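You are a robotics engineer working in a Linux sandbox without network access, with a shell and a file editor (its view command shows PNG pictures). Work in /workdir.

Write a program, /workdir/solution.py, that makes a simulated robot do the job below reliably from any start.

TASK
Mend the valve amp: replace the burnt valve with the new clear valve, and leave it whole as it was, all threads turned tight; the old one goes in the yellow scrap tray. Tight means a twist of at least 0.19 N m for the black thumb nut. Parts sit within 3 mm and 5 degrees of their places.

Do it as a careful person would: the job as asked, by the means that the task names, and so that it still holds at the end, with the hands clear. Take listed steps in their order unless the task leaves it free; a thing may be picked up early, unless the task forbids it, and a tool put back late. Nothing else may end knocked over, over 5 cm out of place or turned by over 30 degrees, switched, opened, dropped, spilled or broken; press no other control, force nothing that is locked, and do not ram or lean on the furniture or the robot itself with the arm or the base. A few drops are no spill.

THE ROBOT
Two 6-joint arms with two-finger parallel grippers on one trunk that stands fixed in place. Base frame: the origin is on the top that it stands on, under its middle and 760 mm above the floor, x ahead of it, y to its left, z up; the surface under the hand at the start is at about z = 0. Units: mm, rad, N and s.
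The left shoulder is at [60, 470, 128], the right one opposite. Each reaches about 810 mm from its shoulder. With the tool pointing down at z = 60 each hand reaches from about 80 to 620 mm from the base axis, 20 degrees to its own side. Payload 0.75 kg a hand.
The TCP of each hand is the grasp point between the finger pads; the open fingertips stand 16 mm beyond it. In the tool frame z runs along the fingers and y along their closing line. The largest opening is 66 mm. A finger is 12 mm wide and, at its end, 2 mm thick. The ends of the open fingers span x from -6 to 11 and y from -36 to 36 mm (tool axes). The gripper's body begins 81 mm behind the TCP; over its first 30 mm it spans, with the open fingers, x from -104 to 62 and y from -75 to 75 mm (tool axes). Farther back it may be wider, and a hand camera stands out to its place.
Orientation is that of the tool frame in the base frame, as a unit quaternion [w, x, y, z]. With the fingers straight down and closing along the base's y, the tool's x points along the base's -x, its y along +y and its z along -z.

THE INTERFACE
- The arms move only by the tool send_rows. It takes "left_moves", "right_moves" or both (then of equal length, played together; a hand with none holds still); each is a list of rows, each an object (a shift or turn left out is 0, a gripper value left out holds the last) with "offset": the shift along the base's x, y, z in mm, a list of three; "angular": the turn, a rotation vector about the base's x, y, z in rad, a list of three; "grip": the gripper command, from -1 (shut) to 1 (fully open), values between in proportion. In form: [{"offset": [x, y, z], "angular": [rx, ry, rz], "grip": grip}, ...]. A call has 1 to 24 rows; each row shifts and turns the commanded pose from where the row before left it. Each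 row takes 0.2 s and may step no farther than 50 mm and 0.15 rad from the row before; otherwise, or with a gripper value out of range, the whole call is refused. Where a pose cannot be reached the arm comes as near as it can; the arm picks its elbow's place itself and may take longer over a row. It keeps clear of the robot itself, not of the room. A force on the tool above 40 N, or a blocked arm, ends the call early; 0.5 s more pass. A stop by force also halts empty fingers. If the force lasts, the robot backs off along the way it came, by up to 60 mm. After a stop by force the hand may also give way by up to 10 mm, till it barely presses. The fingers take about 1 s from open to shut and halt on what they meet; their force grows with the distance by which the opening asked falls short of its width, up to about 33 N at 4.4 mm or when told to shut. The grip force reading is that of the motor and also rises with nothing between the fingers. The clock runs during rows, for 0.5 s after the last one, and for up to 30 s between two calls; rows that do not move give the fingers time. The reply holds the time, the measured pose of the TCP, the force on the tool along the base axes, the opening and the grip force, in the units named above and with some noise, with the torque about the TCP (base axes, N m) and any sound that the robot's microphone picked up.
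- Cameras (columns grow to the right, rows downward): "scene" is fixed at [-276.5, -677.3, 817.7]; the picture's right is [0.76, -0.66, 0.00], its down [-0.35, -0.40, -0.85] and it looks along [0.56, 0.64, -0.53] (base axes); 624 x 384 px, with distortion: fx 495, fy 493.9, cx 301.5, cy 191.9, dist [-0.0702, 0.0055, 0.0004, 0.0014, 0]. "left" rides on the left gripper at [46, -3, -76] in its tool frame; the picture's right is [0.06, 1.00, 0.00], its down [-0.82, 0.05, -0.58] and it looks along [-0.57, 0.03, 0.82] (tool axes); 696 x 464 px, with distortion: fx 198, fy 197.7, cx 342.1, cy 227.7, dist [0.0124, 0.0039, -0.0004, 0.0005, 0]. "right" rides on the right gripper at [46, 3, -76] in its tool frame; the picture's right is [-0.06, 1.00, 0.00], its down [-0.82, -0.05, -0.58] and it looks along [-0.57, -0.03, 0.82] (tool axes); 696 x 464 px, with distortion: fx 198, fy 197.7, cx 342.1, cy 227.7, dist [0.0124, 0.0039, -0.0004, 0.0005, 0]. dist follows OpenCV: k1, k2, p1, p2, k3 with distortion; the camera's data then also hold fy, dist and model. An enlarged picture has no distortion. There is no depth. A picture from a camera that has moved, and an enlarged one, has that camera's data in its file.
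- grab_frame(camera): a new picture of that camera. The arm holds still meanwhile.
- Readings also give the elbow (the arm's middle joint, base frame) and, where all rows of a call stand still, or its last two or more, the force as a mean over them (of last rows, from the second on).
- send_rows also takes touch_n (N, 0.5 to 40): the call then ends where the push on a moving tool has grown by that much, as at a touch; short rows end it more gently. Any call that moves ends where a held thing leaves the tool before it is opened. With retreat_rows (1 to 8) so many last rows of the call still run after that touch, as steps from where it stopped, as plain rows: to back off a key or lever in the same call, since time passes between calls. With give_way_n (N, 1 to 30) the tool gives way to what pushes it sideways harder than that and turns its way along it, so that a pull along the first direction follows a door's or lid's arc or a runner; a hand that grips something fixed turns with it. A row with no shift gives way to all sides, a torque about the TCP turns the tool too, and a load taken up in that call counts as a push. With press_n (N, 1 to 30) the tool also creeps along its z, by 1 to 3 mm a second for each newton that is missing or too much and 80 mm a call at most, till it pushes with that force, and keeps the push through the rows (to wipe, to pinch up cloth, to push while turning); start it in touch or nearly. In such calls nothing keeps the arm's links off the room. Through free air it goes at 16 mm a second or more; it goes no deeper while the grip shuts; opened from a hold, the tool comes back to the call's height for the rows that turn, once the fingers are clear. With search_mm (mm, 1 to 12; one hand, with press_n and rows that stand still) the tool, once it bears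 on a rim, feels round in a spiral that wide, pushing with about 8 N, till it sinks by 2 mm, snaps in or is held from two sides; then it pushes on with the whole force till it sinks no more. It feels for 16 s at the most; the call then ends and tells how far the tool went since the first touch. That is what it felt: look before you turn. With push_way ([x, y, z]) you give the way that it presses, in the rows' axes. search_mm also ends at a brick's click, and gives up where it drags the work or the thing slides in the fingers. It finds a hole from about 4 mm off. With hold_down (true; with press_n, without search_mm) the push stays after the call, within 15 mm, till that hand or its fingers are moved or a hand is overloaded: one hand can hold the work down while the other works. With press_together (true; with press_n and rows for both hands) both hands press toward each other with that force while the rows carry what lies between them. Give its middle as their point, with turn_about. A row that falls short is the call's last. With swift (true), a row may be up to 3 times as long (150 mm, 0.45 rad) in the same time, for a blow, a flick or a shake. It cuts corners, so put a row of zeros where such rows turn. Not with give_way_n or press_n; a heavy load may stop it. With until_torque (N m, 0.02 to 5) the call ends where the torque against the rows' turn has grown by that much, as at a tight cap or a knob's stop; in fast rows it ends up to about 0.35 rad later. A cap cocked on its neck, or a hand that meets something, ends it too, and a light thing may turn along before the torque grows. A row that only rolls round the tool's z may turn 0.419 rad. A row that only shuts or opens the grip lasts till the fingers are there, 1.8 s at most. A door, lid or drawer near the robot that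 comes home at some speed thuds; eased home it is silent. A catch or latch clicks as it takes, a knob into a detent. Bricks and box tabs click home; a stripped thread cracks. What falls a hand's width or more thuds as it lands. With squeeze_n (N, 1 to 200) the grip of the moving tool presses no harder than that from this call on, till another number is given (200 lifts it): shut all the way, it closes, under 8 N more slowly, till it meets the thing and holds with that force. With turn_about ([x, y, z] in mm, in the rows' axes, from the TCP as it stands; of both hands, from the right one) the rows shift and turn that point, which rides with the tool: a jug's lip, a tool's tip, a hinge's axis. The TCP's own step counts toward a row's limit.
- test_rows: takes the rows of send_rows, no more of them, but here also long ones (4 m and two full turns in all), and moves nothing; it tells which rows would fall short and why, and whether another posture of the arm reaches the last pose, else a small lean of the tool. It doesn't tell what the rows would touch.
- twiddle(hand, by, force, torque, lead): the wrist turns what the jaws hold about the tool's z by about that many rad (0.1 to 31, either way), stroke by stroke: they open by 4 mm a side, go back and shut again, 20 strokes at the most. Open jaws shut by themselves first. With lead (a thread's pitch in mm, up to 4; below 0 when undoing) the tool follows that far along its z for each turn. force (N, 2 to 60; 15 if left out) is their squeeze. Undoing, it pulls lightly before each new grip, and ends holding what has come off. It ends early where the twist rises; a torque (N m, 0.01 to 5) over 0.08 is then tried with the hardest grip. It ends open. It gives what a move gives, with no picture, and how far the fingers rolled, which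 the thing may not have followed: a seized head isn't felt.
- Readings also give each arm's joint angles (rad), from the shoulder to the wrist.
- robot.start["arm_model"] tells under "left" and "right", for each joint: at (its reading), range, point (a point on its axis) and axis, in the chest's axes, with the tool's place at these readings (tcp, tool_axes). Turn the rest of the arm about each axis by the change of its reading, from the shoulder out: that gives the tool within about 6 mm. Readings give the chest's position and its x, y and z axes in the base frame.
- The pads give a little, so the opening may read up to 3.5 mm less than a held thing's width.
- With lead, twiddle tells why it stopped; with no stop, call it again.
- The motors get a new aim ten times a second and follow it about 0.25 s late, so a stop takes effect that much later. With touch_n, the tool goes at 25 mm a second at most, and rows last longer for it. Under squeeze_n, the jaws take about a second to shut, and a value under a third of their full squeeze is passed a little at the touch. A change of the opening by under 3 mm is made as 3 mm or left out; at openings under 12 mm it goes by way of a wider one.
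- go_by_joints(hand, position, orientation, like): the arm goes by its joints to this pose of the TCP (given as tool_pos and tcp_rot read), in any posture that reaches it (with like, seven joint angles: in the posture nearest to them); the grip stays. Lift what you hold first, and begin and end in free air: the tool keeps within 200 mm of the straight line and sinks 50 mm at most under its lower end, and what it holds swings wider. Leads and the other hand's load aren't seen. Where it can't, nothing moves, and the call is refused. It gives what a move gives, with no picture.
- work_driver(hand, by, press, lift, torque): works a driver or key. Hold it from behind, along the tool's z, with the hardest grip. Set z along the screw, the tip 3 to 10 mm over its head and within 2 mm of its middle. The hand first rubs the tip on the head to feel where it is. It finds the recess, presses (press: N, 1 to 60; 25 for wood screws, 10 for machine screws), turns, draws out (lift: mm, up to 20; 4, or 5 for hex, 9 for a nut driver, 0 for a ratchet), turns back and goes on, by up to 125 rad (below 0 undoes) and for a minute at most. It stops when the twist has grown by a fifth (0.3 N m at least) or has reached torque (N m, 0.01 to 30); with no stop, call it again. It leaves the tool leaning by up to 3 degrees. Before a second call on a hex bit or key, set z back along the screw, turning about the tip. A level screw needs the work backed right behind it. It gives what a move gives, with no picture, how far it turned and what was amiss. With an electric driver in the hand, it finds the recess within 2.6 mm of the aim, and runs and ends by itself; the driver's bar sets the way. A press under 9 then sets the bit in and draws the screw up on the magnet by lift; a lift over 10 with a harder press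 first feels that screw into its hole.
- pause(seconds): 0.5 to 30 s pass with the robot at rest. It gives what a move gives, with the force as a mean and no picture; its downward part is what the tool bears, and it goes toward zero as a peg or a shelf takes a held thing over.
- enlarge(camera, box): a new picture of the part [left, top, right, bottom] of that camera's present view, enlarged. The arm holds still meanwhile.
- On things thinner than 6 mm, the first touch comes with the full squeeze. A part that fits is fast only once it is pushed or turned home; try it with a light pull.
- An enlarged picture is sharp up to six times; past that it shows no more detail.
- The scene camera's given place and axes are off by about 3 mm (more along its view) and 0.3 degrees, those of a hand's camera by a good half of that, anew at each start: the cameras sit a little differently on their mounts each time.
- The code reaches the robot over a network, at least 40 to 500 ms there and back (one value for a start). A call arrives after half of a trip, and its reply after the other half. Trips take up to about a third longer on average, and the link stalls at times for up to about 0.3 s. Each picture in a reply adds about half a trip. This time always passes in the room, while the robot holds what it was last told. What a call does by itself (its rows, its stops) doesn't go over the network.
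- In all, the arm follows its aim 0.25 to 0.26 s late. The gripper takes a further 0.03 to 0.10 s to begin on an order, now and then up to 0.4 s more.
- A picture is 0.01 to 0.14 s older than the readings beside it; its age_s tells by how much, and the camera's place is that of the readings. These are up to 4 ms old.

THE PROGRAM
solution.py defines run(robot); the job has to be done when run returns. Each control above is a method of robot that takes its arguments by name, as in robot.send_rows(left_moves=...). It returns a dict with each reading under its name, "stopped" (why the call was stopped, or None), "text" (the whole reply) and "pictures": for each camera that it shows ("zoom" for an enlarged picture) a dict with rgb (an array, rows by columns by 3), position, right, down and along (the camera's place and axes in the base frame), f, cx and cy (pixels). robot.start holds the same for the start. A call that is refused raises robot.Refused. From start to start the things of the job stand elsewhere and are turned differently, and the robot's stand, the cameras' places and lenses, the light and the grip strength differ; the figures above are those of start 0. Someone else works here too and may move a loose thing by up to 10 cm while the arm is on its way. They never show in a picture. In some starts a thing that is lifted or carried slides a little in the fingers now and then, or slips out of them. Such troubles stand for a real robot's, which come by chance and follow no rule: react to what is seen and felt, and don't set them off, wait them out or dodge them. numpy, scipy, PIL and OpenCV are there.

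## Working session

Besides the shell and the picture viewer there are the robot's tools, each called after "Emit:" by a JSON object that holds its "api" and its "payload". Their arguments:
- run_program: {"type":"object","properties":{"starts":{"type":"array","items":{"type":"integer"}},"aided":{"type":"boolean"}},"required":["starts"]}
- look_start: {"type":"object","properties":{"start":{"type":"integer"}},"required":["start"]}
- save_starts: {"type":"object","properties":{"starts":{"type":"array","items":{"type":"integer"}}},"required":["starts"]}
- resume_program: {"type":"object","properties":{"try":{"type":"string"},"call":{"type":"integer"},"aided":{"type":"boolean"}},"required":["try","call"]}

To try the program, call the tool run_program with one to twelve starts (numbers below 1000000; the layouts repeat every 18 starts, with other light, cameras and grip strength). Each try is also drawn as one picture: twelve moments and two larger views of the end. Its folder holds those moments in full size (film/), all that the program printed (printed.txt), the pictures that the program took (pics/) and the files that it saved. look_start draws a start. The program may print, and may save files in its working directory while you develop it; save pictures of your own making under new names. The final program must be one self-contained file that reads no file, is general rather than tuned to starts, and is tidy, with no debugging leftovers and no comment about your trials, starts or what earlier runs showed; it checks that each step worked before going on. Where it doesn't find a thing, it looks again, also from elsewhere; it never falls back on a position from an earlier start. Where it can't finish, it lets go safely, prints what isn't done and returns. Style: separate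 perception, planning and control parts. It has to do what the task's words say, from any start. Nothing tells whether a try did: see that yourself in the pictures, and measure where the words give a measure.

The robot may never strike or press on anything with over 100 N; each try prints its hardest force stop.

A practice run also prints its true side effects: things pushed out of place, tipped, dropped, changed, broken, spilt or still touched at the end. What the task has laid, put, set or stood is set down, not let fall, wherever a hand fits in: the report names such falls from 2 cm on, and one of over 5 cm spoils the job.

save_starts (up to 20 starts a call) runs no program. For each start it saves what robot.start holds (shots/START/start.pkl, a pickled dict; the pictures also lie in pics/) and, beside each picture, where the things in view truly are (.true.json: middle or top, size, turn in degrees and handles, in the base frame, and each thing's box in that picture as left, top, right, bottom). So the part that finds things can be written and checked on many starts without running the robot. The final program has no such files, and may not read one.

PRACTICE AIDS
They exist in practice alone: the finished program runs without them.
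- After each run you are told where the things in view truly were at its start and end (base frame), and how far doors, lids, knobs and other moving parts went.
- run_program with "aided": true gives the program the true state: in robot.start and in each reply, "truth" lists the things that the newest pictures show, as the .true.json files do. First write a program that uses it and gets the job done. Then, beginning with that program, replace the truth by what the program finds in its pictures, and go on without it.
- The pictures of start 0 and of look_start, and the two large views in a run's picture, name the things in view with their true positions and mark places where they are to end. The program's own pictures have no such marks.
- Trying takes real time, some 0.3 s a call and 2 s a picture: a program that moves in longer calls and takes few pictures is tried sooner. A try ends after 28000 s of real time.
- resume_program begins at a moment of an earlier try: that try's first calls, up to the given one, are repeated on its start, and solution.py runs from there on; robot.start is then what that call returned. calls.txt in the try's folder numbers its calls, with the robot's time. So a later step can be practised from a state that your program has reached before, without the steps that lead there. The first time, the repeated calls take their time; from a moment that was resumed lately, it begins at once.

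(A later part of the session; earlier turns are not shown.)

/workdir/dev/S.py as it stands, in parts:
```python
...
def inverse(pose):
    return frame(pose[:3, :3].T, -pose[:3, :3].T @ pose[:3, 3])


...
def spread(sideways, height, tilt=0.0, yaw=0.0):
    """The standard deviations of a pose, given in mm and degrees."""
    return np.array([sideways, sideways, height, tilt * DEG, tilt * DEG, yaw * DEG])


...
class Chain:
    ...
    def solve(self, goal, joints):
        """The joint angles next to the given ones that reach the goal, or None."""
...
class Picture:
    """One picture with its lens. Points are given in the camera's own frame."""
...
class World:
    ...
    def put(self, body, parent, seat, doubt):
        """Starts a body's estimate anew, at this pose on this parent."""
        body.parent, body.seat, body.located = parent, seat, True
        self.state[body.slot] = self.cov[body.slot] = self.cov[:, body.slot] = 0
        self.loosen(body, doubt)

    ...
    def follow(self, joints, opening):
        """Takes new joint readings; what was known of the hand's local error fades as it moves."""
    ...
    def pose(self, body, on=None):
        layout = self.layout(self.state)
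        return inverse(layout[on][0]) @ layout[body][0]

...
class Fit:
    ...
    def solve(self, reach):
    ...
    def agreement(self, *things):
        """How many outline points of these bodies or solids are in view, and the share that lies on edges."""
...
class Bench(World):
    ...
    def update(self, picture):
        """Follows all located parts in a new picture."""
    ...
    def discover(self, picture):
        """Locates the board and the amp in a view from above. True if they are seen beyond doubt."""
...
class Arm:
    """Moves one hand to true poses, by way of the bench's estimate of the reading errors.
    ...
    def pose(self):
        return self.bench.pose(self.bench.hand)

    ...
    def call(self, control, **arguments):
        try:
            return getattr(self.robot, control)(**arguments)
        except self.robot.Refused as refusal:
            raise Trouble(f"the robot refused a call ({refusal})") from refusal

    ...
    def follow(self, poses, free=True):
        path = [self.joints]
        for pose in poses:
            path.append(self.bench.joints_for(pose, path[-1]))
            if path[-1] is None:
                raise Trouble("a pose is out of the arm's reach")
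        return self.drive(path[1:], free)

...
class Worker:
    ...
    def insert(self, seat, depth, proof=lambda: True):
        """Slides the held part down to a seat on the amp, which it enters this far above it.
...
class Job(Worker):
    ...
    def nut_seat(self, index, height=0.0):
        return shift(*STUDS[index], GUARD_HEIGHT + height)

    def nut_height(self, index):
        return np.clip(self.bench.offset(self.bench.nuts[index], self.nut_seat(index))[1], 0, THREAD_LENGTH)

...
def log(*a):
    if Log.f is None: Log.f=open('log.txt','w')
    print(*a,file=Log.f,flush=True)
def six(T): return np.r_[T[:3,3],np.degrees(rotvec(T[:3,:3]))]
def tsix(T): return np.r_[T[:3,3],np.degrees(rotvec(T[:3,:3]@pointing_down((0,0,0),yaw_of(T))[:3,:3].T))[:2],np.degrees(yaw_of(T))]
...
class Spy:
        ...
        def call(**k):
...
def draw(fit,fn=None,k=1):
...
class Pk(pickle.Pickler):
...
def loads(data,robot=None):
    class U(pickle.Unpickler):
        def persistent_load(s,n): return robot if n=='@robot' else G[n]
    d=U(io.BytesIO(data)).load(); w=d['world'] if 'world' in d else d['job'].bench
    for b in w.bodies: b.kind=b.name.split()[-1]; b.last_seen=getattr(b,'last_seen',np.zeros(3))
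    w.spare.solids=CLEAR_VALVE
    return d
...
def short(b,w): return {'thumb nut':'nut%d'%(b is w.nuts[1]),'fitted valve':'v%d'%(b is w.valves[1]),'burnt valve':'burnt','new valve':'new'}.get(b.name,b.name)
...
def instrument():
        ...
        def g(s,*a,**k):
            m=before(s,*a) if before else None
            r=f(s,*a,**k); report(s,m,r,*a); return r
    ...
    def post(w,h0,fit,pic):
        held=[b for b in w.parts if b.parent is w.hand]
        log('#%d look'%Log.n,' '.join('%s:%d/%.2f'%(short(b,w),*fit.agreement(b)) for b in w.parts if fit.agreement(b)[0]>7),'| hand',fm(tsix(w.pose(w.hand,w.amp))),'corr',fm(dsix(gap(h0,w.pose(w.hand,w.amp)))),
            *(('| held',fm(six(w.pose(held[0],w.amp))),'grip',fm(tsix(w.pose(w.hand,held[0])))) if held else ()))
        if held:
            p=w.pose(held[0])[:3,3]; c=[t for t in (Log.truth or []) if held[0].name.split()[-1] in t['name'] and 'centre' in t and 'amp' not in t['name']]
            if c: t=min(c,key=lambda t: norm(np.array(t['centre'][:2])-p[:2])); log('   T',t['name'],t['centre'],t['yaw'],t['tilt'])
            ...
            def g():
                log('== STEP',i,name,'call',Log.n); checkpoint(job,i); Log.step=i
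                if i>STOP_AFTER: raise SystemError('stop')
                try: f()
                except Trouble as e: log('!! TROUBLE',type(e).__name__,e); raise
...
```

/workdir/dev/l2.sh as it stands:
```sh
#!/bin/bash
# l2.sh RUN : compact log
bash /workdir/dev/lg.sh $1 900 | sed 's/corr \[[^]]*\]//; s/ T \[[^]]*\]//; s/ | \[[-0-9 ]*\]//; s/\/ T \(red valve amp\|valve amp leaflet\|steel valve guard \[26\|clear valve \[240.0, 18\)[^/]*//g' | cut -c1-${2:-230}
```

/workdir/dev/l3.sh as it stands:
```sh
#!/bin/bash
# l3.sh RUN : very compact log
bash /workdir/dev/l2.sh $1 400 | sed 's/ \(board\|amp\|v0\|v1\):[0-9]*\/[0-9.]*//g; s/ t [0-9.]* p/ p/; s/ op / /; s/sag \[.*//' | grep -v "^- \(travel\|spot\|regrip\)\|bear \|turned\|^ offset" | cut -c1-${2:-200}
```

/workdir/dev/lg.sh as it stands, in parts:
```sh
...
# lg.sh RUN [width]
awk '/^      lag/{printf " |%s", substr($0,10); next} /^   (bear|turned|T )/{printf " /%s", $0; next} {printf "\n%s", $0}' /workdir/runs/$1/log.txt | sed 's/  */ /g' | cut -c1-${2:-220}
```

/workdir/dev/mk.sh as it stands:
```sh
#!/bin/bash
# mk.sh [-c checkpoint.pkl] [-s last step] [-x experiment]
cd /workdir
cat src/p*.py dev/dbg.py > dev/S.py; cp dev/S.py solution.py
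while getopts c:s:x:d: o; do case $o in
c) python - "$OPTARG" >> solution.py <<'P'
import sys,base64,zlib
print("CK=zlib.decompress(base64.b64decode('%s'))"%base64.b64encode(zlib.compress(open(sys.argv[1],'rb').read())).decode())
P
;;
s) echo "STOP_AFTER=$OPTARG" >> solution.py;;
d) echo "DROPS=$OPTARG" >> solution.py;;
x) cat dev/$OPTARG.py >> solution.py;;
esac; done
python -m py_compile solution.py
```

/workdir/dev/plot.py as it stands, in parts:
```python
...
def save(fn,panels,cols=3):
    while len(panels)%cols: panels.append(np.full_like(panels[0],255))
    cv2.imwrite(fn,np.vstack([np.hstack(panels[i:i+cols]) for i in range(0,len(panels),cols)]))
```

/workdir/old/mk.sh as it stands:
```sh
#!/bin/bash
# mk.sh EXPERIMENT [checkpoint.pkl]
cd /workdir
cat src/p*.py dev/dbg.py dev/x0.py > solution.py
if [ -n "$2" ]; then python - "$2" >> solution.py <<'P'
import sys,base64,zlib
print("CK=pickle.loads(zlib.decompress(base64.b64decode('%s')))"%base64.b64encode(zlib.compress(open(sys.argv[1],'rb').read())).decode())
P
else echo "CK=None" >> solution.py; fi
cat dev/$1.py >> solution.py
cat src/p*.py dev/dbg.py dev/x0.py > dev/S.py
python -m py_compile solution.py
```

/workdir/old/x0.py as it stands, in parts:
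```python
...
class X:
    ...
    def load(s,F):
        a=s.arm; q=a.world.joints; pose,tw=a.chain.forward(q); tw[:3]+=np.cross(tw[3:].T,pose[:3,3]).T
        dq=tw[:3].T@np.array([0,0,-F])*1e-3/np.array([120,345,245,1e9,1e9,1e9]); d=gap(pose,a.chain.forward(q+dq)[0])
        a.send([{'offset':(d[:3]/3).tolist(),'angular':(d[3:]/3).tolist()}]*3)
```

```bash
cd /workdir && bash dev/l3.sh 042_start115 210 | grep -v "^#[0-9]* [0-9]*r " | sed -n '8,70p'
```

```text
- lift
#213 look new:66/0.77 | hand [-42.8 -188.4 102.4 0.1 -0.5 -74.9]  | held [-42.3 -189.0 50.5 -0.6 -0.6 -0.1] grip [0.0 -0.1 51.9 0.8 0.1 -74.8] / T clear valve [222.0, -39.0, 90.0] -90.0 1
- insert
** TEST mid 0.1
#216 pause p [225.5 -21.2 250.5] J6 -0.075 F [0.9 -5.1 1.3] 41.4 0.1 
!! TROUBLE Trouble the new valve has left the fingers
- retreat
#219 go_by_joints p [225.2 -21.4 244.9] J6 -0.075 F [0.0 -1.1 1.5] 15.8 0.1 
- survey
 discover True [273.5 155.3 12.3 0.0 0.0 0.9] [0.0 -0.1 -0.0 0.0 0.0 0.0] [-0.3 -0.1 0.3 -1.8 -1.4 0.8]
== STEP 7 plug in the new valve call 224
#225 look guard:181/1.00 nut0:32/0.91 nut1:33/0.85 | hand [-19.7 6.9 320.2 -0.5 -0.5 -0.2] 
 not shown new 75/0.07
 patches new ['[242 11 28]', '[190 39 28]', '[322 -94 28]', '[270 -19 28]']
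 not shown new 79/0.43
 not shown new 39/0.41
 not shown new 73/0.30
#232 look guard:138/0.97 nut0:33/0.97 nut1:34/0.94 | hand [-67.5 -133.6 273.0 0.6 -4.7 -0.0] 
 not shown new 89/0.09
 patches new ['[240 26 28]', '[197 -6 28]', '[195 44 28]', '[262 -39 28]']
 confirm True [245.3 24.5 28.0 4.2 -95.4 3.6] mid [211.5 21.6 24.8] / T clear valve [205.0, 17.0, 27.0] -91.0 92 / T burnt valve [313.0, -78.0, 31.0] 158.0 92
- stand_up
- reach
#237 look new:85/0.49 | hand [-81.9 -132.2 72.6 3.2 -44.8 3.7] 
#238 look new:259/0.64 | hand [-81.9 -132.3 72.5 3.2 -44.8 3.7] 
#241 look new:98/0.21 | hand [-82.6 -134.1 19.4 2.9 -43.9 3.5] 
 not shown new 98/0.21
!! TROUBLE Trouble the new valve is not where it should be
- retreat
#244 go_by_joints p [187.9 24.2 183.8] J6 1.726 F [0.8 0.0 1.2] 61.6 0.0 
- survey
 discover True [272.9 155.4 12.0 0.0 0.0 0.9] [0.3 -0.1 -0.0 0.0 0.0 0.0] [-0.3 -0.1 0.3 -1.8 -1.4 0.8]
== STEP 7 plug in the new valve call 247
#248 look guard:181/1.00 nut0:32/0.91 nut1:33/0.88 | hand [-17.1 4.4 318.0 0.2 -0.4 0.3] 
 confirm True [246.2 25.6 28.6 4.2 -92.7 3.8] mid [212.4 22.6 27.0] / T clear valve [205.0, 17.0, 27.0] -91.0 92 / T burnt valve [313.0, -78.0, 31.0] 158.0 92
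- stand_up
- reach
#252 look new:89/0.64 | hand [-83.9 -133.6 75.7 2.6 -42.1 3.6] 
#253 look new:251/0.76 | hand [-85.1 -134.0 76.0 2.5 -42.0 3.6] 
#256 look new:100/0.67 | hand [-83.3 -134.4 21.5 2.6 -41.2 3.3] 
 settled [-0.3 -0.6 0.0 -0.9 0.3 -0.2] beside 0.67 
- lift
#262 look new:68/0.76 | hand [-82.5 -136.6 48.5 2.7 -41.2 2.9]  | held [-30.8 -133.9 43.2 2.1 -90.9 2.9] grip [6.1 0.1 51.7 0.7 49.6 -1.1] / T clear valve [205.0, 14.0, 54.0] -93.0 92
- insert
#266 look guard:18/1.00 new:71/0.65 | hand [-51.8 -188.9 105.3 24.1 -43.1 -151.1]  | held [-46.8 -185.8 53.7 -0.4 -0.0 -149.9] grip [6.1 0.1 51.6 0.8 49.7 -1.1] / T clear valve [219.0, -35.0, 92.0] -172.0 2
#267 look new:219/0.87 | hand [-52.4 -187.6 101.3 23.7 -43.5 -151.3]  | held [-47.4 -184.8 49.7 -0.8 -0.4 -150.1] grip [6.3 0.0 51.6 1.0 50.2 -1.1] / T clear valve [219.0, -35.0, 88.0] -172.0 1
#269 look new:69/0.67 | hand [-50.9 -188.5 78.3 25.3 -43.9 -151.0]  | held [-45.6 -184.4 26.9 0.4 1.5 -149.9] grip [6.2 -0.0 51.5 1.0 50.1 -1.1] / T clear valve [220.0, -35.0, 67.0] -172.0 1
#270 look new:218/0.82 | hand [-50.9 -188.3 78.4 25.2 -43.9 -151.1]  | held [-45.7 -184.3 27.3 0.6 1.6 -149.9] grip [5.8 -0.1 51.2 1.1 49.9 -1.1] / T clear valve [220.0, -35.0, 67.0] -172.0 1
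 settled [-0.2 0.6 -2.0 0.1 -0.1 -0.1] beside 0.35 
#279 look new:71/0.68 | hand [-49.8 -187.9 66.2 23.9 -43.6 -151.0]  | held [-44.6 -185.0 14.9 -0.0 -0.1 -149.9] grip [6.0 -0.1 51.3 1.1 49.8 -1.1] / T clear valve [221.0, -35.0, 54.0] -172.0 1
- release
#283 look guard:69/0.94 new:55/0.73 | hand [-49.2 -188.1 122.1 23.7 -43.8 -151.1] 
#284 look new:173/0.85 | hand [-49.2 -187.9 122.1 23.7 -43.8 -151.1] 
- reach
#287 look new:56/0.71 | hand [-42.9 -185.8 127.4 0.4 -0.4 -104.8] 
#288 look new:187/0.87 | hand [-43.3 -185.9 127.3 0.4 -0.4 -104.9] 
#291 look new:118/0.76 | hand [-45.5 -185.4 64.0 0.2 0.2 -104.9] 
 settled [-0.5 -0.3 0.5 0.6 0.2 0.0] beside 0.59 
- lift
#297 look new:65/0.77 | hand [-46.4 -180.6 94.4 0.6 0.1 -104.8]  | held [-46.7 -180.0 43.1 -0.0 1.4 -149.9] grip [-0.1 -0.2 51.4 0.4 -0.0 45.1] / T clear valve [218.0, -31.0, 84.0] -172.0 1
- insert
#301 look new:65/0.92 | hand [-25.4 -34.1 148.2 0.1 -0.3 45.4]  | held [-25.0 -34.1 96.9 -0.3 -0.4 0.3] grip [-0.1 -0.2 51.3 0.4 0.1 45.1] / T clear valve [240.0, 116.0, 136.0] -22.0 1
#302 look new:207/0.93 | hand [-25.3 -34.3 148.0 0.2 -0.4 45.4]  | held [-24.8 -34.2 97.0 -0.2 -0.7 0.3] grip [0.1 -0.3 51.0 0.4 0.3 45.1] / T clear valve [240.0, 116.0, 136.0] -22.0 1
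```

```bash
cd /workdir && cat src/p*.py > solution.py && awk 'length>120{print FILENAME": "FNR": "length}' src/p*.py; python -m pyflakes solution.py 2>&1 | head
```

```text
src/p3_perception.py: 258: 121
src/p5_control.py: 90: 122
src/p5_control.py: 182: 123
src/p6_job.py: 6: 122
src/p6_job.py: 362: 121
python3.13: No module named pyflakes
```

Emit:
{"api": "run_program", "payload": {"starts": [201,202,203,204]}}

```text
start 201: the program ran to its end; ended at 684 s after 493 calls; force stops 0; side effects: none; picture: runs/043_start201/film.png
truly, at the start (base frame, mm): red valve amp middle [258.0, 150.0, 88.0], turned -90.0 degrees; steel valve guard middle [240.0, 150.0, 146.0], turned -90.0 degrees; clear valve middle [240.0, 186.0, 103.0], turned -90.0 degrees; clear valve middle [220.0, -35.0, 54.0], turned -90.0 degrees; black thumb nut middle [240.0, 242.0, 158.0], turned -90.0 degrees; black thumb nut middle [240.0, 58.0, 158.0], turned -90.0 degrees; burnt valve middle [240.0, 114.0, 103.0], turned -90.0 degrees; amp scrap top [309.0, -82.0, 15.0], turned -90.0 degrees; valve amp leaflet middle [464.0, 356.0, 133.0], turned -90.0 degrees; music box lid middle [268.0, -630.0, 80.0], turned to -0.0 degrees (shut 0.0, open 100.0); coffee mill crank middle [490.0, -383.0, 101.0], turned to 0.0 degrees (shut 0.0, open 360.0); coffee bean jar middle [470.0, -470.0, 50.0], turned -90.0 degrees; music box crank middle [280.0, -657.0, 40.0], turned to 0.0 degrees (shut 0.0, open 360.0); music box middle [270.0, -630.0, 38.0], turned -90.0 degrees; coffee pot middle [270.0, -263.0, 45.0], turned 90.0 degrees; tea glass middle [450.0, -620.0, 43.0], turned 90.0 degrees
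truly, at the end (base frame, mm): red valve amp middle [258.0, 149.0, 88.0], turned -90.0 degrees; steel valve guard middle [240.0, 150.0, 145.0], turned -90.0 degrees; clear valve middle [240.0, 185.0, 103.0], turned -90.0 degrees; clear valve middle [240.0, 113.0, 103.0], turned -90.0 degrees; black thumb nut middle [240.0, 241.0, 158.0], turned -156.0 degrees; black thumb nut middle [240.0, 57.0, 158.0], turned -161.0 degrees; burnt valve middle [309.0, -75.0, 30.0], turned -173.0 degrees; amp scrap top [309.0, -83.0, 15.0], turned -90.0 degrees; music box lid middle [268.0, -630.0, 80.0], turned to -0.0 degrees (shut 0.0, open 100.0); coffee mill crank middle [490.0, -383.0, 101.0], turned to 0.0 degrees (shut 0.0, open 360.0); coffee bean jar middle [470.0, -470.0, 50.0], turned -90.0 degrees; repair work board middle [265.0, 150.0, 13.0], turned -90.0 degrees; music box crank middle [280.0, -657.0, 40.0], turned to 0.0 degrees (shut 0.0, open 360.0); music box middle [270.0, -630.0, 38.0], turned -90.0 degrees; soda stand head middle [530.0, 70.0, 385.0], slid to 0.0 (shut 0.0, open 150.0); coffee pot middle [270.0, -263.0, 45.0], turned 90.0 degrees
truly, parts that move: music box lid turns from 0 (shut) to 100 (open) degrees: -0 at the start, -0 to -0 on the way, -0 at the end; coffee mill crank turns from 0 (shut) to 360 (open) degrees: 0 at the start, 0 to 0 on the way, 0 at the end; music box crank turns from 0 (shut) to 360 (open) degrees: 0 at the start, 0 to 0 on the way, 0 at the end; soda stand head slides from 0 (shut) to 150 (open) mm: 0 at the start, 0 to 0 on the way, 0 at the end; soda siphon stand gas button slides from 0 (shut) to 6 (open) mm: -0 at the start, -0 to -0 on the way, -0 at the end
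The amp is mended.

start 202: the program ran to its end; ended at 708 s after 507 calls; force stops 0; side effects: none; picture: runs/043_start202/film.png
truly, at the start (base frame, mm): red valve amp middle [258.0, 150.0, 88.0], turned -90.0 degrees; steel valve guard middle [240.0, 150.0, 146.0], turned -90.0 degrees; clear valve middle [240.0, 186.0, 103.0], turned -90.0 degrees; clear valve middle [220.0, -35.0, 54.0], turned -90.0 degrees; black thumb nut middle [240.0, 242.0, 158.0], turned -90.0 degrees; black thumb nut middle [240.0, 58.0, 158.0], turned -90.0 degrees; burnt valve middle [240.0, 114.0, 103.0], turned -90.0 degrees; amp scrap top [309.0, -82.0, 15.0], turned -90.0 degrees; valve amp leaflet middle [464.0, 356.0, 133.0], turned -90.0 degrees; music box lid middle [268.0, -630.0, 80.0], turned to -0.0 degrees (shut 0.0, open 100.0); coffee mill crank middle [490.0, -383.0, 101.0], turned to 0.0 degrees (shut 0.0, open 360.0); coffee bean jar middle [470.0, -470.0, 50.0], turned -90.0 degrees; coffee pot middle [270.0, -263.0, 45.0], turned 90.0 degrees; music box crank middle [280.0, -657.0, 40.0], turned to 0.0 degrees (shut 0.0, open 360.0); music box middle [270.0, -630.0, 38.0], turned -90.0 degrees; coffee mill middle [503.0, -290.0, 118.0], turned -90.0 degrees
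truly, at the end (base frame, mm): red valve amp middle [258.0, 150.0, 88.0], turned -90.0 degrees; steel valve guard middle [241.0, 150.0, 145.0], turned -90.0 degrees; clear valve middle [240.0, 186.0, 103.0], turned -90.0 degrees; clear valve middle [240.0, 114.0, 103.0], turned -90.0 degrees; black thumb nut middle [240.0, 242.0, 158.0], turned -153.0 degrees; black thumb nut middle [240.0, 58.0, 158.0], turned -142.0 degrees; burnt valve middle [309.0, -74.0, 31.0], turned -174.0 degrees; amp scrap top [309.0, -82.0, 15.0], turned -90.0 degrees; music box lid middle [268.0, -630.0, 80.0], turned to -0.0 degrees (shut 0.0, open 100.0); coffee mill crank middle [490.0, -383.0, 101.0], turned to 0.0 degrees (shut 0.0, open 360.0); coffee bean jar middle [470.0, -470.0, 50.0], turned -90.0 degrees; repair work board middle [265.0, 150.0, 13.0], turned -90.0 degrees; coffee pot middle [270.0, -263.0, 45.0], turned 90.0 degrees; soda stand head middle [530.0, 70.0, 385.0], slid to 0.0 (shut 0.0, open 150.0); music box crank middle [280.0, -657.0, 40.0], turned to 0.0 degrees (shut 0.0, open 360.0); music box middle [270.0, -630.0, 38.0], turned -90.0 degrees
truly, parts that move: music box lid turns from 0 (shut) to 100 (open) degrees: -0 at the start, -0 to -0 on the way, -0 at the end; coffee mill crank turns from 0 (shut) to 360 (open) degrees: 0 at the start, 0 to 0 on the way, 0 at the end; music box crank turns from 0 (shut) to 360 (open) degrees: 0 at the start, 0 to 0 on the way, 0 at the end; soda stand head slides from 0 (shut) to 150 (open) mm: 0 at the start, 0 to 0 on the way, 0 at the end; soda siphon stand gas button slides from 0 (shut) to 6 (open) mm: -0 at the start, -0 to -0 on the way, -0 at the end
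The amp is mended.

start 203: the program ran to its end; ended at 936 s after 572 calls; force stops 0; side effects: none; picture: runs/043_start203/film.png
truly, at the start (base frame, mm): red valve amp middle [258.0, 150.0, 88.0], turned -90.0 degrees; steel valve guard middle [240.0, 150.0, 146.0], turned -90.0 degrees; clear valve middle [240.0, 186.0, 103.0], turned -90.0 degrees; clear valve middle [220.0, -35.0, 54.0], turned -90.0 degrees; black thumb nut middle [240.0, 242.0, 158.0], turned -90.0 degrees; black thumb nut middle [240.0, 58.0, 158.0], turned -90.0 degrees; burnt valve middle [240.0, 114.0, 103.0], turned -90.0 degrees; amp scrap top [309.0, -82.0, 15.0], turned -90.0 degrees; music box lid middle [268.0, -630.0, 80.0], turned to -0.0 degrees (shut 0.0, open 100.0); coffee mill crank middle [490.0, -383.0, 101.0], turned to 0.0 degrees (shut 0.0, open 360.0); valve amp leaflet middle [464.0, 356.0, 133.0], turned -90.0 degrees; soda stand head middle [530.0, 70.0, 385.0], slid to 0.0 (shut 0.0, open 150.0); soda siphon stand gas button middle [530.0, 70.0, 411.0], slid to -0.0 (shut 0.0, open 6.0); coffee bean jar middle [470.0, -470.0, 50.0], turned -90.0 degrees; music box crank middle [280.0, -657.0, 40.0], turned to 0.0 degrees (shut 0.0, open 360.0); coffee pot middle [270.0, -263.0, 45.0], turned 90.0 degrees
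truly, at the end (base frame, mm): red valve amp middle [288.0, 146.0, 88.0], turned -92.0 degrees; steel valve guard middle [270.0, 146.0, 145.0], turned -91.0 degrees; clear valve middle [271.0, 182.0, 103.0], turned -92.0 degrees; clear valve middle [269.0, 110.0, 103.0], turned -92.0 degrees; black thumb nut middle [273.0, 238.0, 158.0], turned -158.0 degrees; black thumb nut middle [267.0, 54.0, 158.0], turned -150.0 degrees; burnt valve middle [318.0, -73.0, 30.0], turned 157.0 degrees; amp scrap top [309.0, -82.0, 15.0], turned -90.0 degrees; music box lid middle [268.0, -630.0, 80.0], turned to -0.0 degrees (shut 0.0, open 100.0); coffee mill crank middle [490.0, -383.0, 101.0], turned to 0.0 degrees (shut 0.0, open 360.0); soda stand head middle [530.0, 70.0, 385.0], slid to 0.0 (shut 0.0, open 150.0); soda siphon stand gas button middle [530.0, 70.0, 411.0], slid to -0.0 (shut 0.0, open 6.0); valve amp leaflet middle [464.0, 356.0, 133.0], turned -90.0 degrees; coffee bean jar middle [470.0, -470.0, 50.0], turned -90.0 degrees; repair work board middle [265.0, 150.0, 13.0], turned -90.0 degrees; music box crank middle [280.0, -657.0, 40.0], turned to 0.0 degrees (shut 0.0, open 360.0)
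truly, parts that move: music box lid turns from 0 (shut) to 100 (open) degrees: -0 at the start, -0 to -0 on the way, -0 at the end; coffee mill crank turns from 0 (shut) to 360 (open) degrees: 0 at the start, 0 to 0 on the way, 0 at the end; soda stand head slides from 0 (shut) to 150 (open) mm: 0 at the start, 0 to 0 on the way, 0 at the end; soda siphon stand gas button slides from 0 (shut) to 6 (open) mm: -0 at the start, -0 to -0 on the way, -0 at the end; music box crank turns from 0 (shut) to 360 (open) degrees: 0 at the start, 0 to 0 on the way, 0 at the end
Trouble: the amp is not where it should be.
Trouble: the thumb nut is not where it should be.
The amp is mended.

start 204: the program ran to its end; ended at 666 s after 495 calls; force stops 0; side effects: none; picture: runs/043_start204/film.png
truly, at the start (base frame, mm): red valve amp middle [258.0, 150.0, 88.0], turned -90.0 degrees; steel valve guard middle [240.0, 150.0, 146.0], turned -90.0 degrees; clear valve middle [240.0, 186.0, 103.0], turned -90.0 degrees; clear valve middle [220.0, -35.0, 54.0], turned -90.0 degrees; black thumb nut middle [240.0, 242.0, 158.0], turned -90.0 degrees; black thumb nut middle [240.0, 58.0, 158.0], turned -90.0 degrees; burnt valve middle [240.0, 114.0, 103.0], turned -90.0 degrees; amp scrap top [309.0, -82.0, 15.0], turned -90.0 degrees; valve amp leaflet middle [464.0, 356.0, 133.0], turned -90.0 degrees; music box lid middle [268.0, -630.0, 80.0], turned to -0.0 degrees (shut 0.0, open 100.0); coffee mill crank middle [490.0, -383.0, 101.0], turned to 0.0 degrees (shut 0.0, open 360.0); coffee bean jar middle [470.0, -470.0, 50.0], turned -90.0 degrees; music box crank middle [280.0, -657.0, 40.0], turned to 0.0 degrees (shut 0.0, open 360.0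); music box middle [270.0, -630.0, 38.0], turned -90.0 degrees; coffee pot middle [270.0, -263.0, 45.0], turned 90.0 degrees; tea glass middle [450.0, -620.0, 43.0], turned 90.0 degrees
truly, at the end (base frame, mm): red valve amp middle [258.0, 150.0, 88.0], turned -90.0 degrees; steel valve guard middle [240.0, 150.0, 145.0], turned -90.0 degrees; clear valve middle [240.0, 186.0, 103.0], turned -90.0 degrees; clear valve middle [240.0, 114.0, 103.0], turned -89.0 degrees; black thumb nut middle [240.0, 242.0, 158.0], turned -134.0 degrees; black thumb nut middle [240.0, 58.0, 158.0], turned -165.0 degrees; burnt valve middle [311.0, -75.0, 31.0], turned -172.0 degrees; amp scrap top [309.0, -82.0, 15.0], turned -90.0 degrees; music box lid middle [268.0, -630.0, 80.0], turned to -0.0 degrees (shut 0.0, open 100.0); coffee mill crank middle [490.0, -383.0, 101.0], turned to 0.0 degrees (shut 0.0, open 360.0); coffee bean jar middle [470.0, -470.0, 50.0], turned -90.0 degrees; repair work board middle [265.0, 150.0, 13.0], turned -90.0 degrees; soda stand head middle [530.0, 70.0, 385.0], slid to 0.0 (shut 0.0, open 150.0); music box crank middle [280.0, -657.0, 40.0], turned to 0.0 degrees (shut 0.0, open 360.0); music box middle [270.0, -630.0, 38.0], turned -90.0 degrees; coffee pot middle [270.0, -263.0, 45.0], turned 90.0 degrees
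truly, parts that move: music box lid turns from 0 (shut) to 100 (open) degrees: -0 at the start, -0 to -0 on the way, -0 at the end; coffee mill crank turns from 0 (shut) to 360 (open) degrees: 0 at the start, 0 to 0 on the way, 0 at the end; music box crank turns from 0 (shut) to 360 (open) degrees: 0 at the start, 0 to 0 on the way, 0 at the end; soda stand head slides from 0 (shut) to 150 (open) mm: 0 at the start, 0 to 0 on the way, 0 at the end; soda siphon stand gas button slides from 0 (shut) to 6 (open) mm: -0 at the start, -0 to -0 on the way, -0 at the end
The amp is mended.
```

```bash
cd /workdir && ls runs/043_start203 | head; ls runs/043_start203/pics | wc -l; ls runs/043_start203/pics | head -20; head -c 1500 runs/043_start203/calls.txt; grep -n "go_by_joints" runs/043_start203/calls.txt | cut -c1-200
```

```text
calls.txt
film
film.png
pics
printed.txt
solution.py
238
000_left.json
000_left.png
000_right.json
000_right.png
000_scene.json
000_scene.png
005_left.json
005_left.png
006_left.json
006_left.png
010_left.json
010_left.png
011_zoom.json
011_zoom.png
015_left.json
015_left.png
018_left.json
018_left.png
029_left.json
029_left.png
1 1.9 s go_by_joints
2 3.0 s send_rows
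3 5.4 s send_rows
4 5.9 s grab_frame
5 7.7 s grab_frame
6 12.5 s send_rows
7 14.0 s send_rows
8 14.4 s grab_frame
9 15.1 s enlarge
10 16.8 s send_rows
11 18.3 s send_rows
12 18.7 s grab_frame
13 20.5 s send_rows
14 22.9 s send_rows
15 23.3 s grab_frame
16 25.1 s send_rows
17 26.9 s send_rows
18 27.9 s go_by_joints
19 29.1 s send_rows
20 30.5 s send_rows
21 33.4 s send_rows
22 35.6 s send_rows
23 36.0 s grab_frame
24 40.7 s send_rows
25 42.2 s send_rows
26 42.6 s grab_frame
27 43.2 s enlarge
28 45.0 s send_rows
29 46.4 s send_rows
30 46.8 s grab_frame
31 48.5 s send_rows
32 49.8 s send_rows
33 51.2 s send_rows
34 52.7 s send_rows
35 54.9 s send_rows
36 55.4 s grab_frame
37 57.0 s send_rows
38 58.3 s send_rows
39 59.7 s send_rows
40 62.8 s send_rows
41 66.3 s send_rows
42 67.8 s send_rows
43 71.5 s send_rows
44 71.8 s grab_frame
45 73.5 s send_rows
46 76.0 s send_rows
47 79.7 s send_rows
48 81.2 s send_rows
49 85.0 s send_rows
50 85.4 s grab_frame
51 87.0 s send_rows
52 89.1 s send_rows
53 93.0 s send_rows
54 94.5 s send_rows
55 98.2 s send_rows
56 98.5 s grab_frame
57 100.1 s send_rows
58 102.3 s send_rows
59 106.0 s send_rows
60 107.5 s send_rows
61 111.1 s send_rows
62 111.5 s grab_frame
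63 113.2 s send_rows
64 114.5 s send_rows
65 115.8 s send_rows
66 117.9 s send_rows
67 121.9 s send_rows
68 123.4 s send_rows
69 127.2 s send_rows
70 127.6 s grab_frame
71 129.2 s send_rows
72 131.4 s send_rows
73 135.2 s send_rows
74 136.7 s send_rows
1:1 1.9 s go_by_joints
18:18 27.9 s go_by_joints
407:407 688.0 s go_by_joints
```

```bash
cd /workdir && cat dev/mont.py; P=runs/043_start203/pics; python dev/mont.py /tmp/m.png 2 $P/006_left.png $P/010_left.png $P/011_zoom.png $P/015_left.png $P/018_left.png $P/029_left.png; sed -n '385,425p' runs/043_start203/calls.txt | tr '\n' ';'
```

```text
import sys
from PIL import Image, ImageDraw
out=sys.argv[1]; cols=int(sys.argv[2]); fs=sys.argv[3:]
ims=[Image.open(f).convert('RGB') for f in fs]
w=max(i.width for i in ims); h=max(i.height for i in ims)
W=Image.new('RGB',(w*cols,h*((len(ims)+cols-1)//cols)))
for k,i in enumerate(ims):
    ImageDraw.Draw(i).text((3,3),fs[k].split('/')[-1],fill=(0,255,0))
    W.paste(i,((k%cols)*w,(k//cols)*h))
W.save(out)
385 648.0 s send_rows;386 649.3 s send_rows;387 650.6 s send_rows;388 651.9 s send_rows;389 654.1 s send_rows;390 657.9 s send_rows;391 659.4 s send_rows;392 663.3 s send_rows;393 663.7 s grab_frame;394 665.4 s send_rows;395 666.7 s send_rows;396 668.0 s send_rows;397 669.3 s send_rows;398 670.7 s send_rows;399 672.0 s send_rows;400 674.1 s send_rows;401 677.8 s send_rows;402 679.2 s send_rows;403 682.9 s send_rows;404 683.3 s grab_frame;405 685.1 s send_rows;406 686.8 s send_rows;407 688.0 s go_by_joints;408 689.1 s send_rows;409 690.4 s send_rows;410 692.4 s send_rows;411 694.9 s send_rows;412 695.4 s grab_frame;413 697.2 s grab_frame;414 697.9 s enlarge;415 699.6 s send_rows;416 701.1 s send_rows;417 703.7 s send_rows;418 705.4 s send_rows;419 705.8 s grab_frame;420 706.5 s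 enlarge;421 708.1 s send_rows;422 709.6 s send_rows;423 710.0 s grab_frame;424 711.7 s send_rows;425 713.0 s send_rows;
```

View /tmp/m.png

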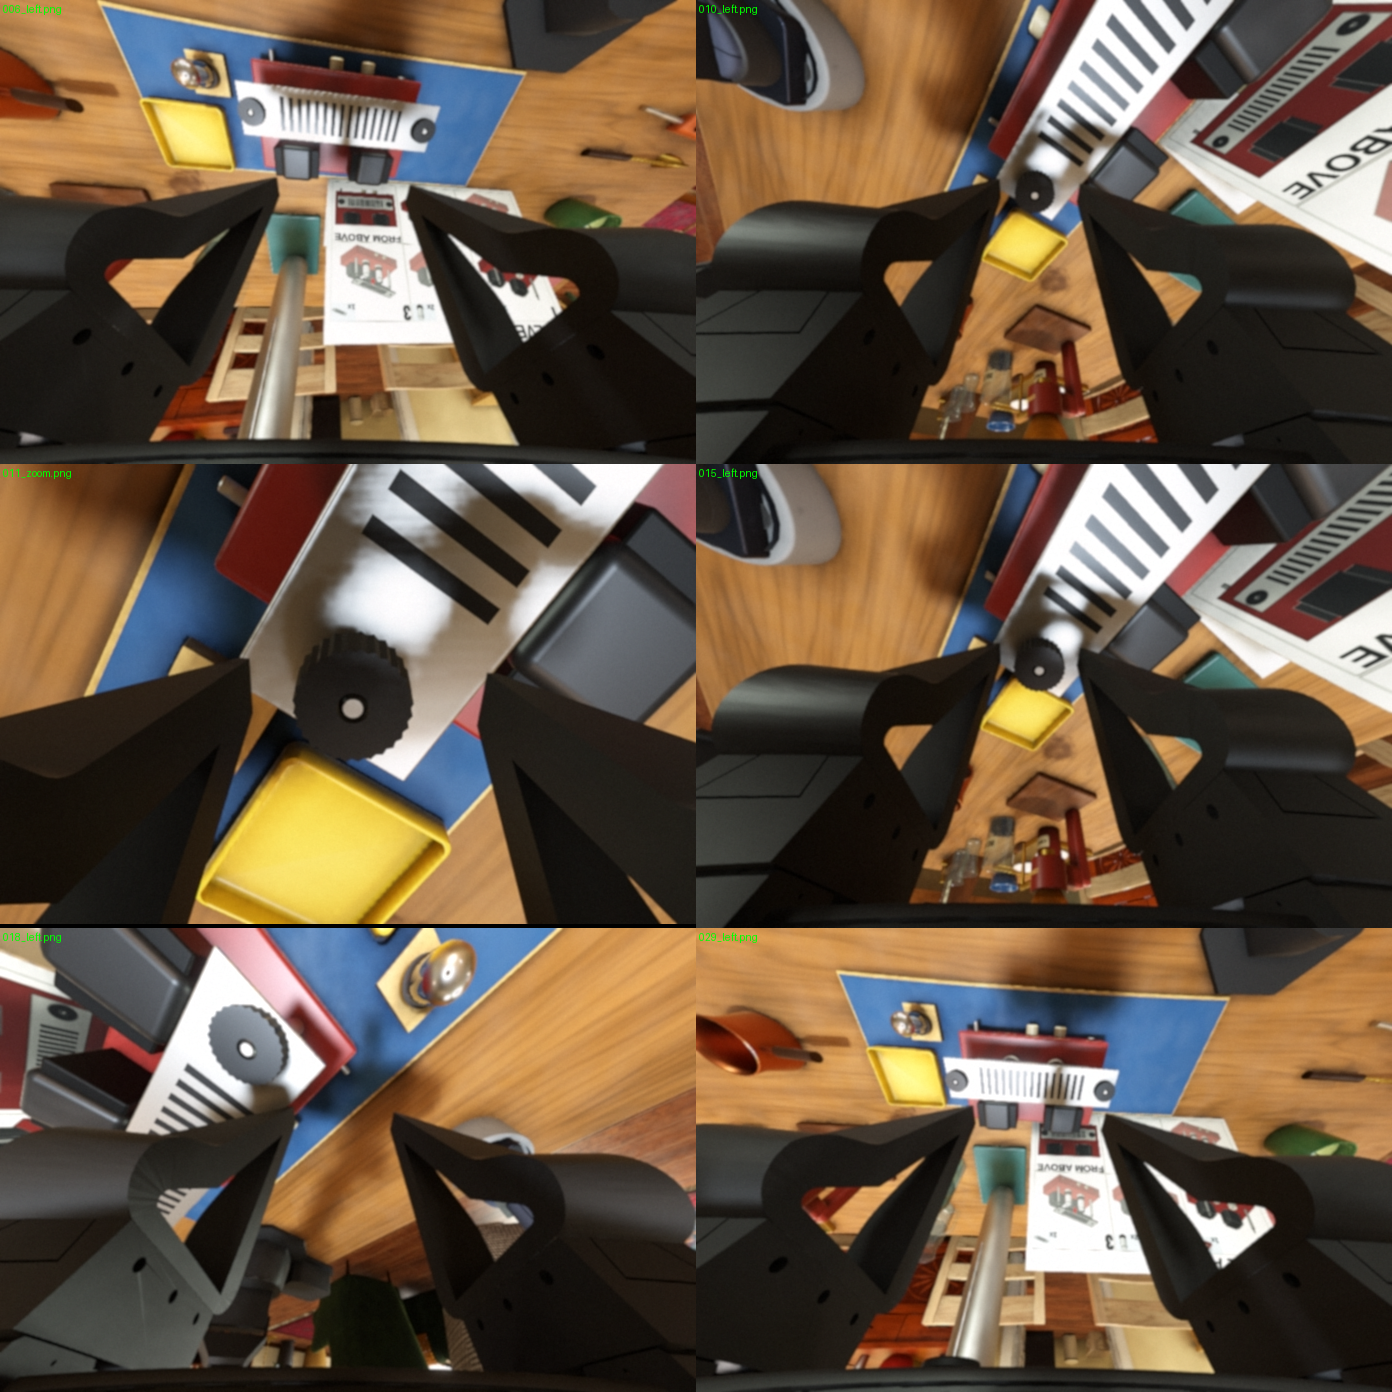

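```bash
cd /workdir && P=runs/043_start203/pics; cat $P/018_left.json | head -c 600; echo; cat > dev/pc.py <<'E'
import sys,glob,os
# pc.py RUN call... : picture files of these calls
r='/workdir/runs/'+sys.argv[1]; fs=sorted(glob.glob(r+'/pics/*.png'),key=lambda f:int(os.path.basename(f).split('_')[0]))[3:]
calls=[int(l.split()[0]) for l in open(r+'/calls.txt') if l.split()[-1] in('grab_frame','enlarge')]
assert len(fs)==len(calls),(len(fs),len(calls))
print(*[fs[calls.index(int(c))] for c in sys.argv[2:]])
E
python dev/mont.py /tmp/m.png 2 $(python dev/pc.py 043_start203 393 404 419 420)
```

```text
{"position": [254.5, 20.7, 244.9], "right": [-0.7154, -0.6944, 0.078], "down": [-0.5247, 0.6075, 0.5963], "along": [-0.4614, 0.3857, -0.799], "f": 198.0, "cx": 342.1, "cy": 227.7, "fy": 197.7, "dist": [0.0124, 0.0039, -0.0004, 0.0005, 0], "model": "radial", "age_s": 0.022}
```

View /tmp/m.png

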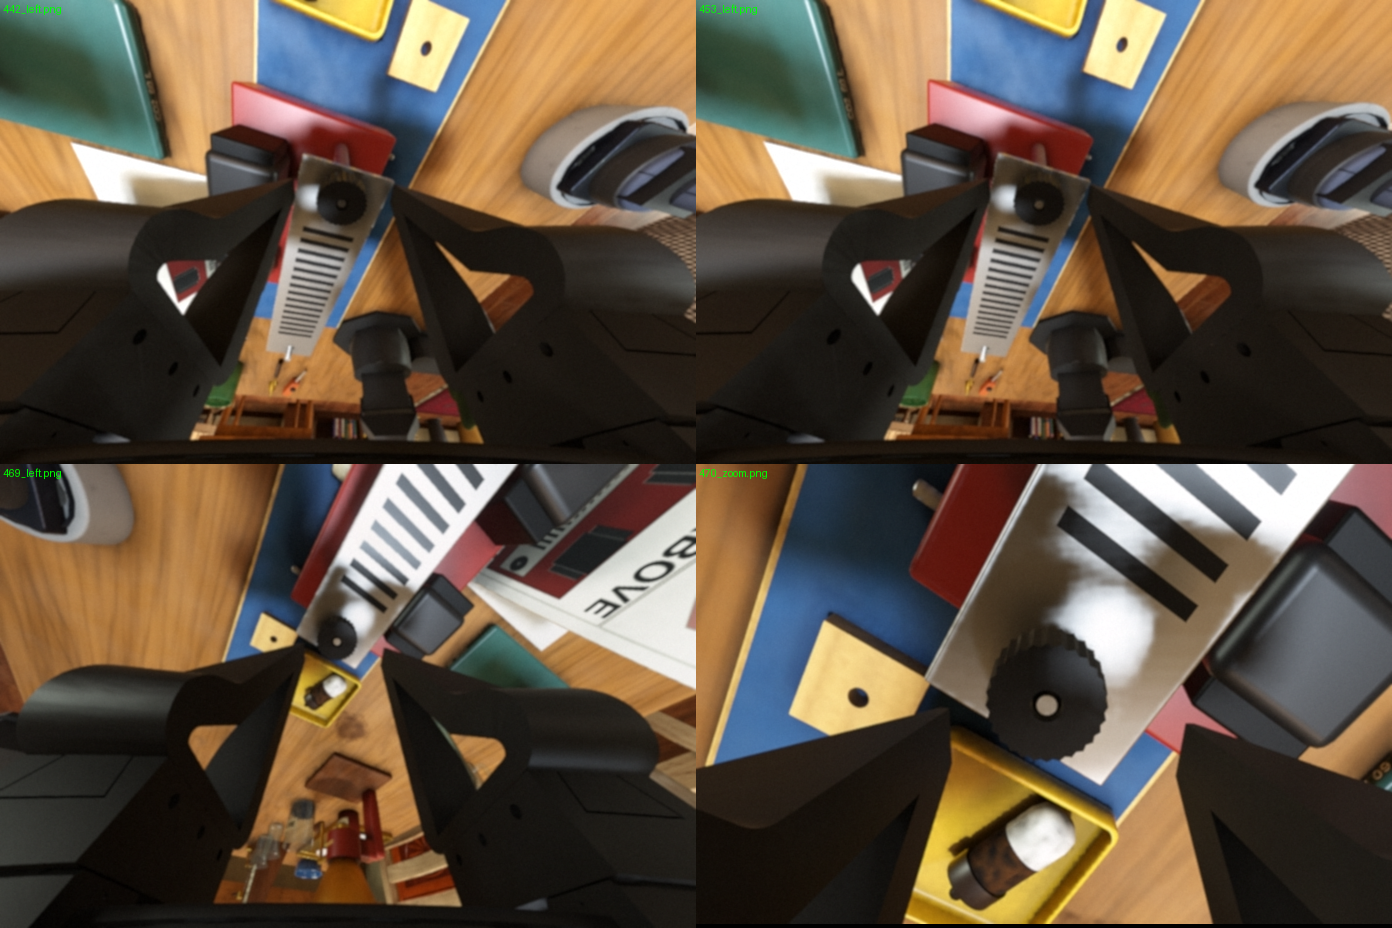

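```bash
cd /workdir && cat dev/shares.py; python - <<'E'
import re,glob,numpy as np
from collections import defaultdict
R=defaultdict(list)
for f in glob.glob('runs/03[69]_*/log.txt')+glob.glob('runs/033_*/log.txt'):
    step=None; last=None
    for l in open(f):
        if l.startswith('== STEP'): step=int(l.split()[2])
        if l.startswith('- '): last=l.split()[1]; k=0
        if ' look ' in l and last=='regrip' and k==0:
            k+=1
            m=re.search(r'nut%d:(\d+)/([\d.]+)'%(step in(2,10)),l)
            a=re.search(r'amp:(\d+)/([\d.]+)',l); g=re.search(r'guard:(\d+)/([\d.]+)',l)
            R[step].append((float(m[2]),int(m[1]),float(a[2]) if a else 1,float(g[2])))
for s in sorted(R):
    r=np.array(R[s]); print(s,len(r),*[np.percentile(r[:,i],[0,5,50]).round(2) for i in range(4)])
E
```

```text
import re,glob,sys,numpy as np,collections
D=collections.defaultdict(list)
for f in sorted(sum((glob.glob('runs/%s*/log.txt'%p) for p in sys.argv[1:]),[])):
    step=-1
    for l in open(f):
        m=re.match(r'== STEP (\d+)',l)
        if m: step=int(m[1])
        m=re.search(r'^#(\d+) look (.*?)\|',l)
        if m:
            for n,c,s in re.findall(r'(\w+):(\d+)/([\d.]+)',m[2]):
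                if int(c)>=25: D[n].append((float(s),int(c),f[5:-8],step,int(m[1])))
for n,v in D.items(): print(n,len(v),np.percentile([x[0] for x in v],[1,5,50]),sorted(v)[:7])
1 133 [0.62 0.73 0.84] [71. 71. 72.] [0.67 0.69 0.77] [0.86 0.9  0.94]
2 133 [0.67 0.78 0.87] [70. 71. 72.] [0.56 0.77 0.87] [0.87 0.94 0.96]
9 144 [0.68 0.72 0.83] [69. 70. 72.] [0.69 0.74 0.81] [0.85 0.88 0.93]
10 144 [0.7  0.77 0.86] [70. 70. 71.] [0.82 0.85 0.9 ] [0.87 0.96 0.99]
```

```bash
cd /workdir && bash dev/mk.sh
```

```text
(no output)
```

Emit:
{"api": "run_program", "payload": {"starts": [203], "aided": true}}

```text
start 203: the program ran to its end; ended at 850 s after 506 calls; force stops 0; side effects: none; picture: runs/044_start203/film.png
truly, at the start (base frame, mm): red valve amp middle [258.0, 150.0, 88.0], turned -90.0 degrees; steel valve guard middle [240.0, 150.0, 146.0], turned -90.0 degrees; clear valve middle [240.0, 186.0, 103.0], turned -90.0 degrees; clear valve middle [220.0, -35.0, 54.0], turned -90.0 degrees; black thumb nut middle [240.0, 242.0, 158.0], turned -90.0 degrees; black thumb nut middle [240.0, 58.0, 158.0], turned -90.0 degrees; burnt valve middle [240.0, 114.0, 103.0], turned -90.0 degrees; amp scrap top [309.0, -82.0, 15.0], turned -90.0 degrees; music box lid middle [268.0, -630.0, 80.0], turned to -0.0 degrees (shut 0.0, open 100.0); coffee mill crank middle [490.0, -383.0, 101.0], turned to 0.0 degrees (shut 0.0, open 360.0); valve amp leaflet middle [464.0, 356.0, 133.0], turned -90.0 degrees; soda stand head middle [530.0, 70.0, 385.0], slid to 0.0 (shut 0.0, open 150.0); soda siphon stand gas button middle [530.0, 70.0, 411.0], slid to -0.0 (shut 0.0, open 6.0); coffee bean jar middle [470.0, -470.0, 50.0], turned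 -90.0 degrees; music box crank middle [280.0, -657.0, 40.0], turned to 0.0 degrees (shut 0.0, open 360.0); coffee pot middle [270.0, -263.0, 45.0], turned 90.0 degrees
truly, at the end (base frame, mm): red valve amp middle [257.0, 151.0, 88.0], turned -90.0 degrees; steel valve guard middle [240.0, 150.0, 145.0], turned -90.0 degrees; clear valve middle [239.0, 187.0, 103.0], turned -90.0 degrees; clear valve middle [239.0, 115.0, 103.0], turned -90.0 degrees; black thumb nut middle [240.0, 243.0, 158.0], turned -158.0 degrees; black thumb nut middle [239.0, 59.0, 158.0], turned -130.0 degrees; burnt valve middle [311.0, -76.0, 31.0], turned -173.0 degrees; amp scrap top [309.0, -82.0, 15.0], turned -90.0 degrees; music box lid middle [268.0, -630.0, 80.0], turned to -0.0 degrees (shut 0.0, open 100.0); coffee mill crank middle [490.0, -383.0, 101.0], turned to 0.0 degrees (shut 0.0, open 360.0); coffee bean jar middle [470.0, -470.0, 50.0], turned -90.0 degrees; repair work board middle [265.0, 150.0, 13.0], turned -90.0 degrees; music box crank middle [280.0, -657.0, 40.0], turned to 0.0 degrees (shut 0.0, open 360.0); coffee pot middle [270.0, -263.0, 45.0], turned 90.0 degrees; music box middle [270.0, -630.0, 38.0], turned -90.0 degrees; soda stand head middle [530.0, 70.0, 385.0], slid to 0.0 (shut 0.0, open 150.0)
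truly, parts that move: music box lid turns from 0 (shut) to 100 (open) degrees: -0 at the start, -0 to -0 on the way, -0 at the end; coffee mill crank turns from 0 (shut) to 360 (open) degrees: 0 at the start, 0 to 0 on the way, 0 at the end; soda stand head slides from 0 (shut) to 150 (open) mm: 0 at the start, 0 to 0 on the way, 0 at the end; soda siphon stand gas button slides from 0 (shut) to 6 (open) mm: -0 at the start, -0 to -0 on the way, -0 at the end; music box crank turns from 0 (shut) to 360 (open) degrees: 0 at the start, 0 to 0 on the way, 0 at the end
The amp is mended.
```

```bash
cd /workdir && grep -n "grab_frame\|enlarge" runs/043_start203/calls.txt | awk -F'[: ]' '$1>315 && $1<425{printf "%s%s ",$1,substr($5,1,1)}'; echo; ls runs/044_start203 | grep ck | tr '\n' ' '; cat > dev/t26.py <<'E'
import sys,glob,json,subprocess; sys.path.insert(0,'dev'); from S import *
cks=sorted(glob.glob('runs/044_start203/ck*.pkl'))
job=loads(open(cks[9],'rb').read())['job']; w=job.bench
mount=inverse(Arm.CAMERA_SHIFT)@w.camera.seat
def pic(call,opening,j6):
    f=subprocess.check_output(['python','dev/pc.py','043_start203',str(call)]).decode().strip()
    d=json.load(open(f[:-3]+'json')); d['rgb']=np.array(Image.open(f).convert('RGB')); p=Picture(d)
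    j=w.chain.solve(p.pose@inverse(mount),np.r_[1.1,0.3,1.3,0,1.5,j6]); w.follow(j,opening); return p
w.put(w.nuts[0],w.amp,job.nut_seat(0,1),spread(.1,.3))
print(w.discover(pic(412,65.5,1.0)))
w.put(w.nuts[0],w.amp,job.nut_seat(0,6),spread(.3,.3))
ims=[]
for c in map(int,sys.argv[1:]):
    fit=w.update(pic(c,50,2.85)); print(c,*['%s:%d/%.2f'%(short(b,w),*fit.agreement(b)) for b in w.parts if fit.agreement(b)[0]>7],six(w.pose(w.nuts[0],w.amp)),tsix(w.pose(w.hand,w.amp)))
    ims.append(draw(fit,k=3)[450:780,870:1180])
    w.put(w.nuts[0],w.amp,job.nut_seat(0,job.nut_height(0)-0.907),spread(.1,.3)); w.follow(w.joints*[1,1,1,1,1,-1],50)
Image.fromarray(np.hstack(ims[-4:])).save('/tmp/m.png')
E
```

```text
316e 319g 323g 325g 326e 328g 329e 337g 340g 341e 350g 354g 361g 367g 377g 384g 393g 404g 412g 413g 414e 419g 420e 423g 
ck000.pkl ck005.pkl ck082.pkl ck156.pkl ck177.pkl ck181.pkl ck206.pkl ck216.pkl ck257.pkl ck299.pkl ck409.pkl ck505.pkl 
```

```bash
cd /workdir && python dev/t26.py 354 361 367 377 384 393 404
```

```text
True
354 board:91/0.80 amp:106/0.78 guard:337/0.93 nut0:73/0.81 [-24.57 -91.98 146.85   0.     0.     0.  ] [-25.15 -92.56 164.46  -0.77  -0.3  103.43]
361 board:90/0.79 amp:108/0.79 guard:335/0.93 nut0:72/0.86 [-24.95 -91.99 145.86   0.     0.     0.  ] [-24.87 -92.76 165.23  -0.34  -0.1  103.84]
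367 board:92/0.82 amp:107/0.87 guard:336/0.94 nut0:72/0.83 [-24.96 -91.98 144.91   0.     0.     0.  ] [-24.29 -92.93 164.37  -0.47  -0.13 103.58]
377 board:88/0.81 amp:109/0.84 guard:340/0.94 nut0:73/0.78 [-24.97 -91.98 143.95   0.     0.     0.  ] [-25.88 -91.2  162.33  -0.09   0.32 102.99]
384 board:91/0.82 amp:107/0.84 guard:341/0.93 nut0:70/0.71 [-24.97 -91.98 143.03   0.     0.     0.  ] [-24.74 -92.59 163.62  -0.46  -0.01 103.29]
393 board:88/0.84 amp:123/0.81 guard:342/0.92 nut0:72/0.78 [-24.97 -91.98 142.1    0.     0.     0.  ] [-25.93 -91.53 160.97   0.07   0.36 103.74]
404 board:88/0.83 amp:124/0.41 guard:343/0.94 nut0:74/0.28 [-25.04 -91.99 141.33   0.     0.     0.  ] [-26.37 -90.84 159.46   0.21   0.53 103.8 ]
```

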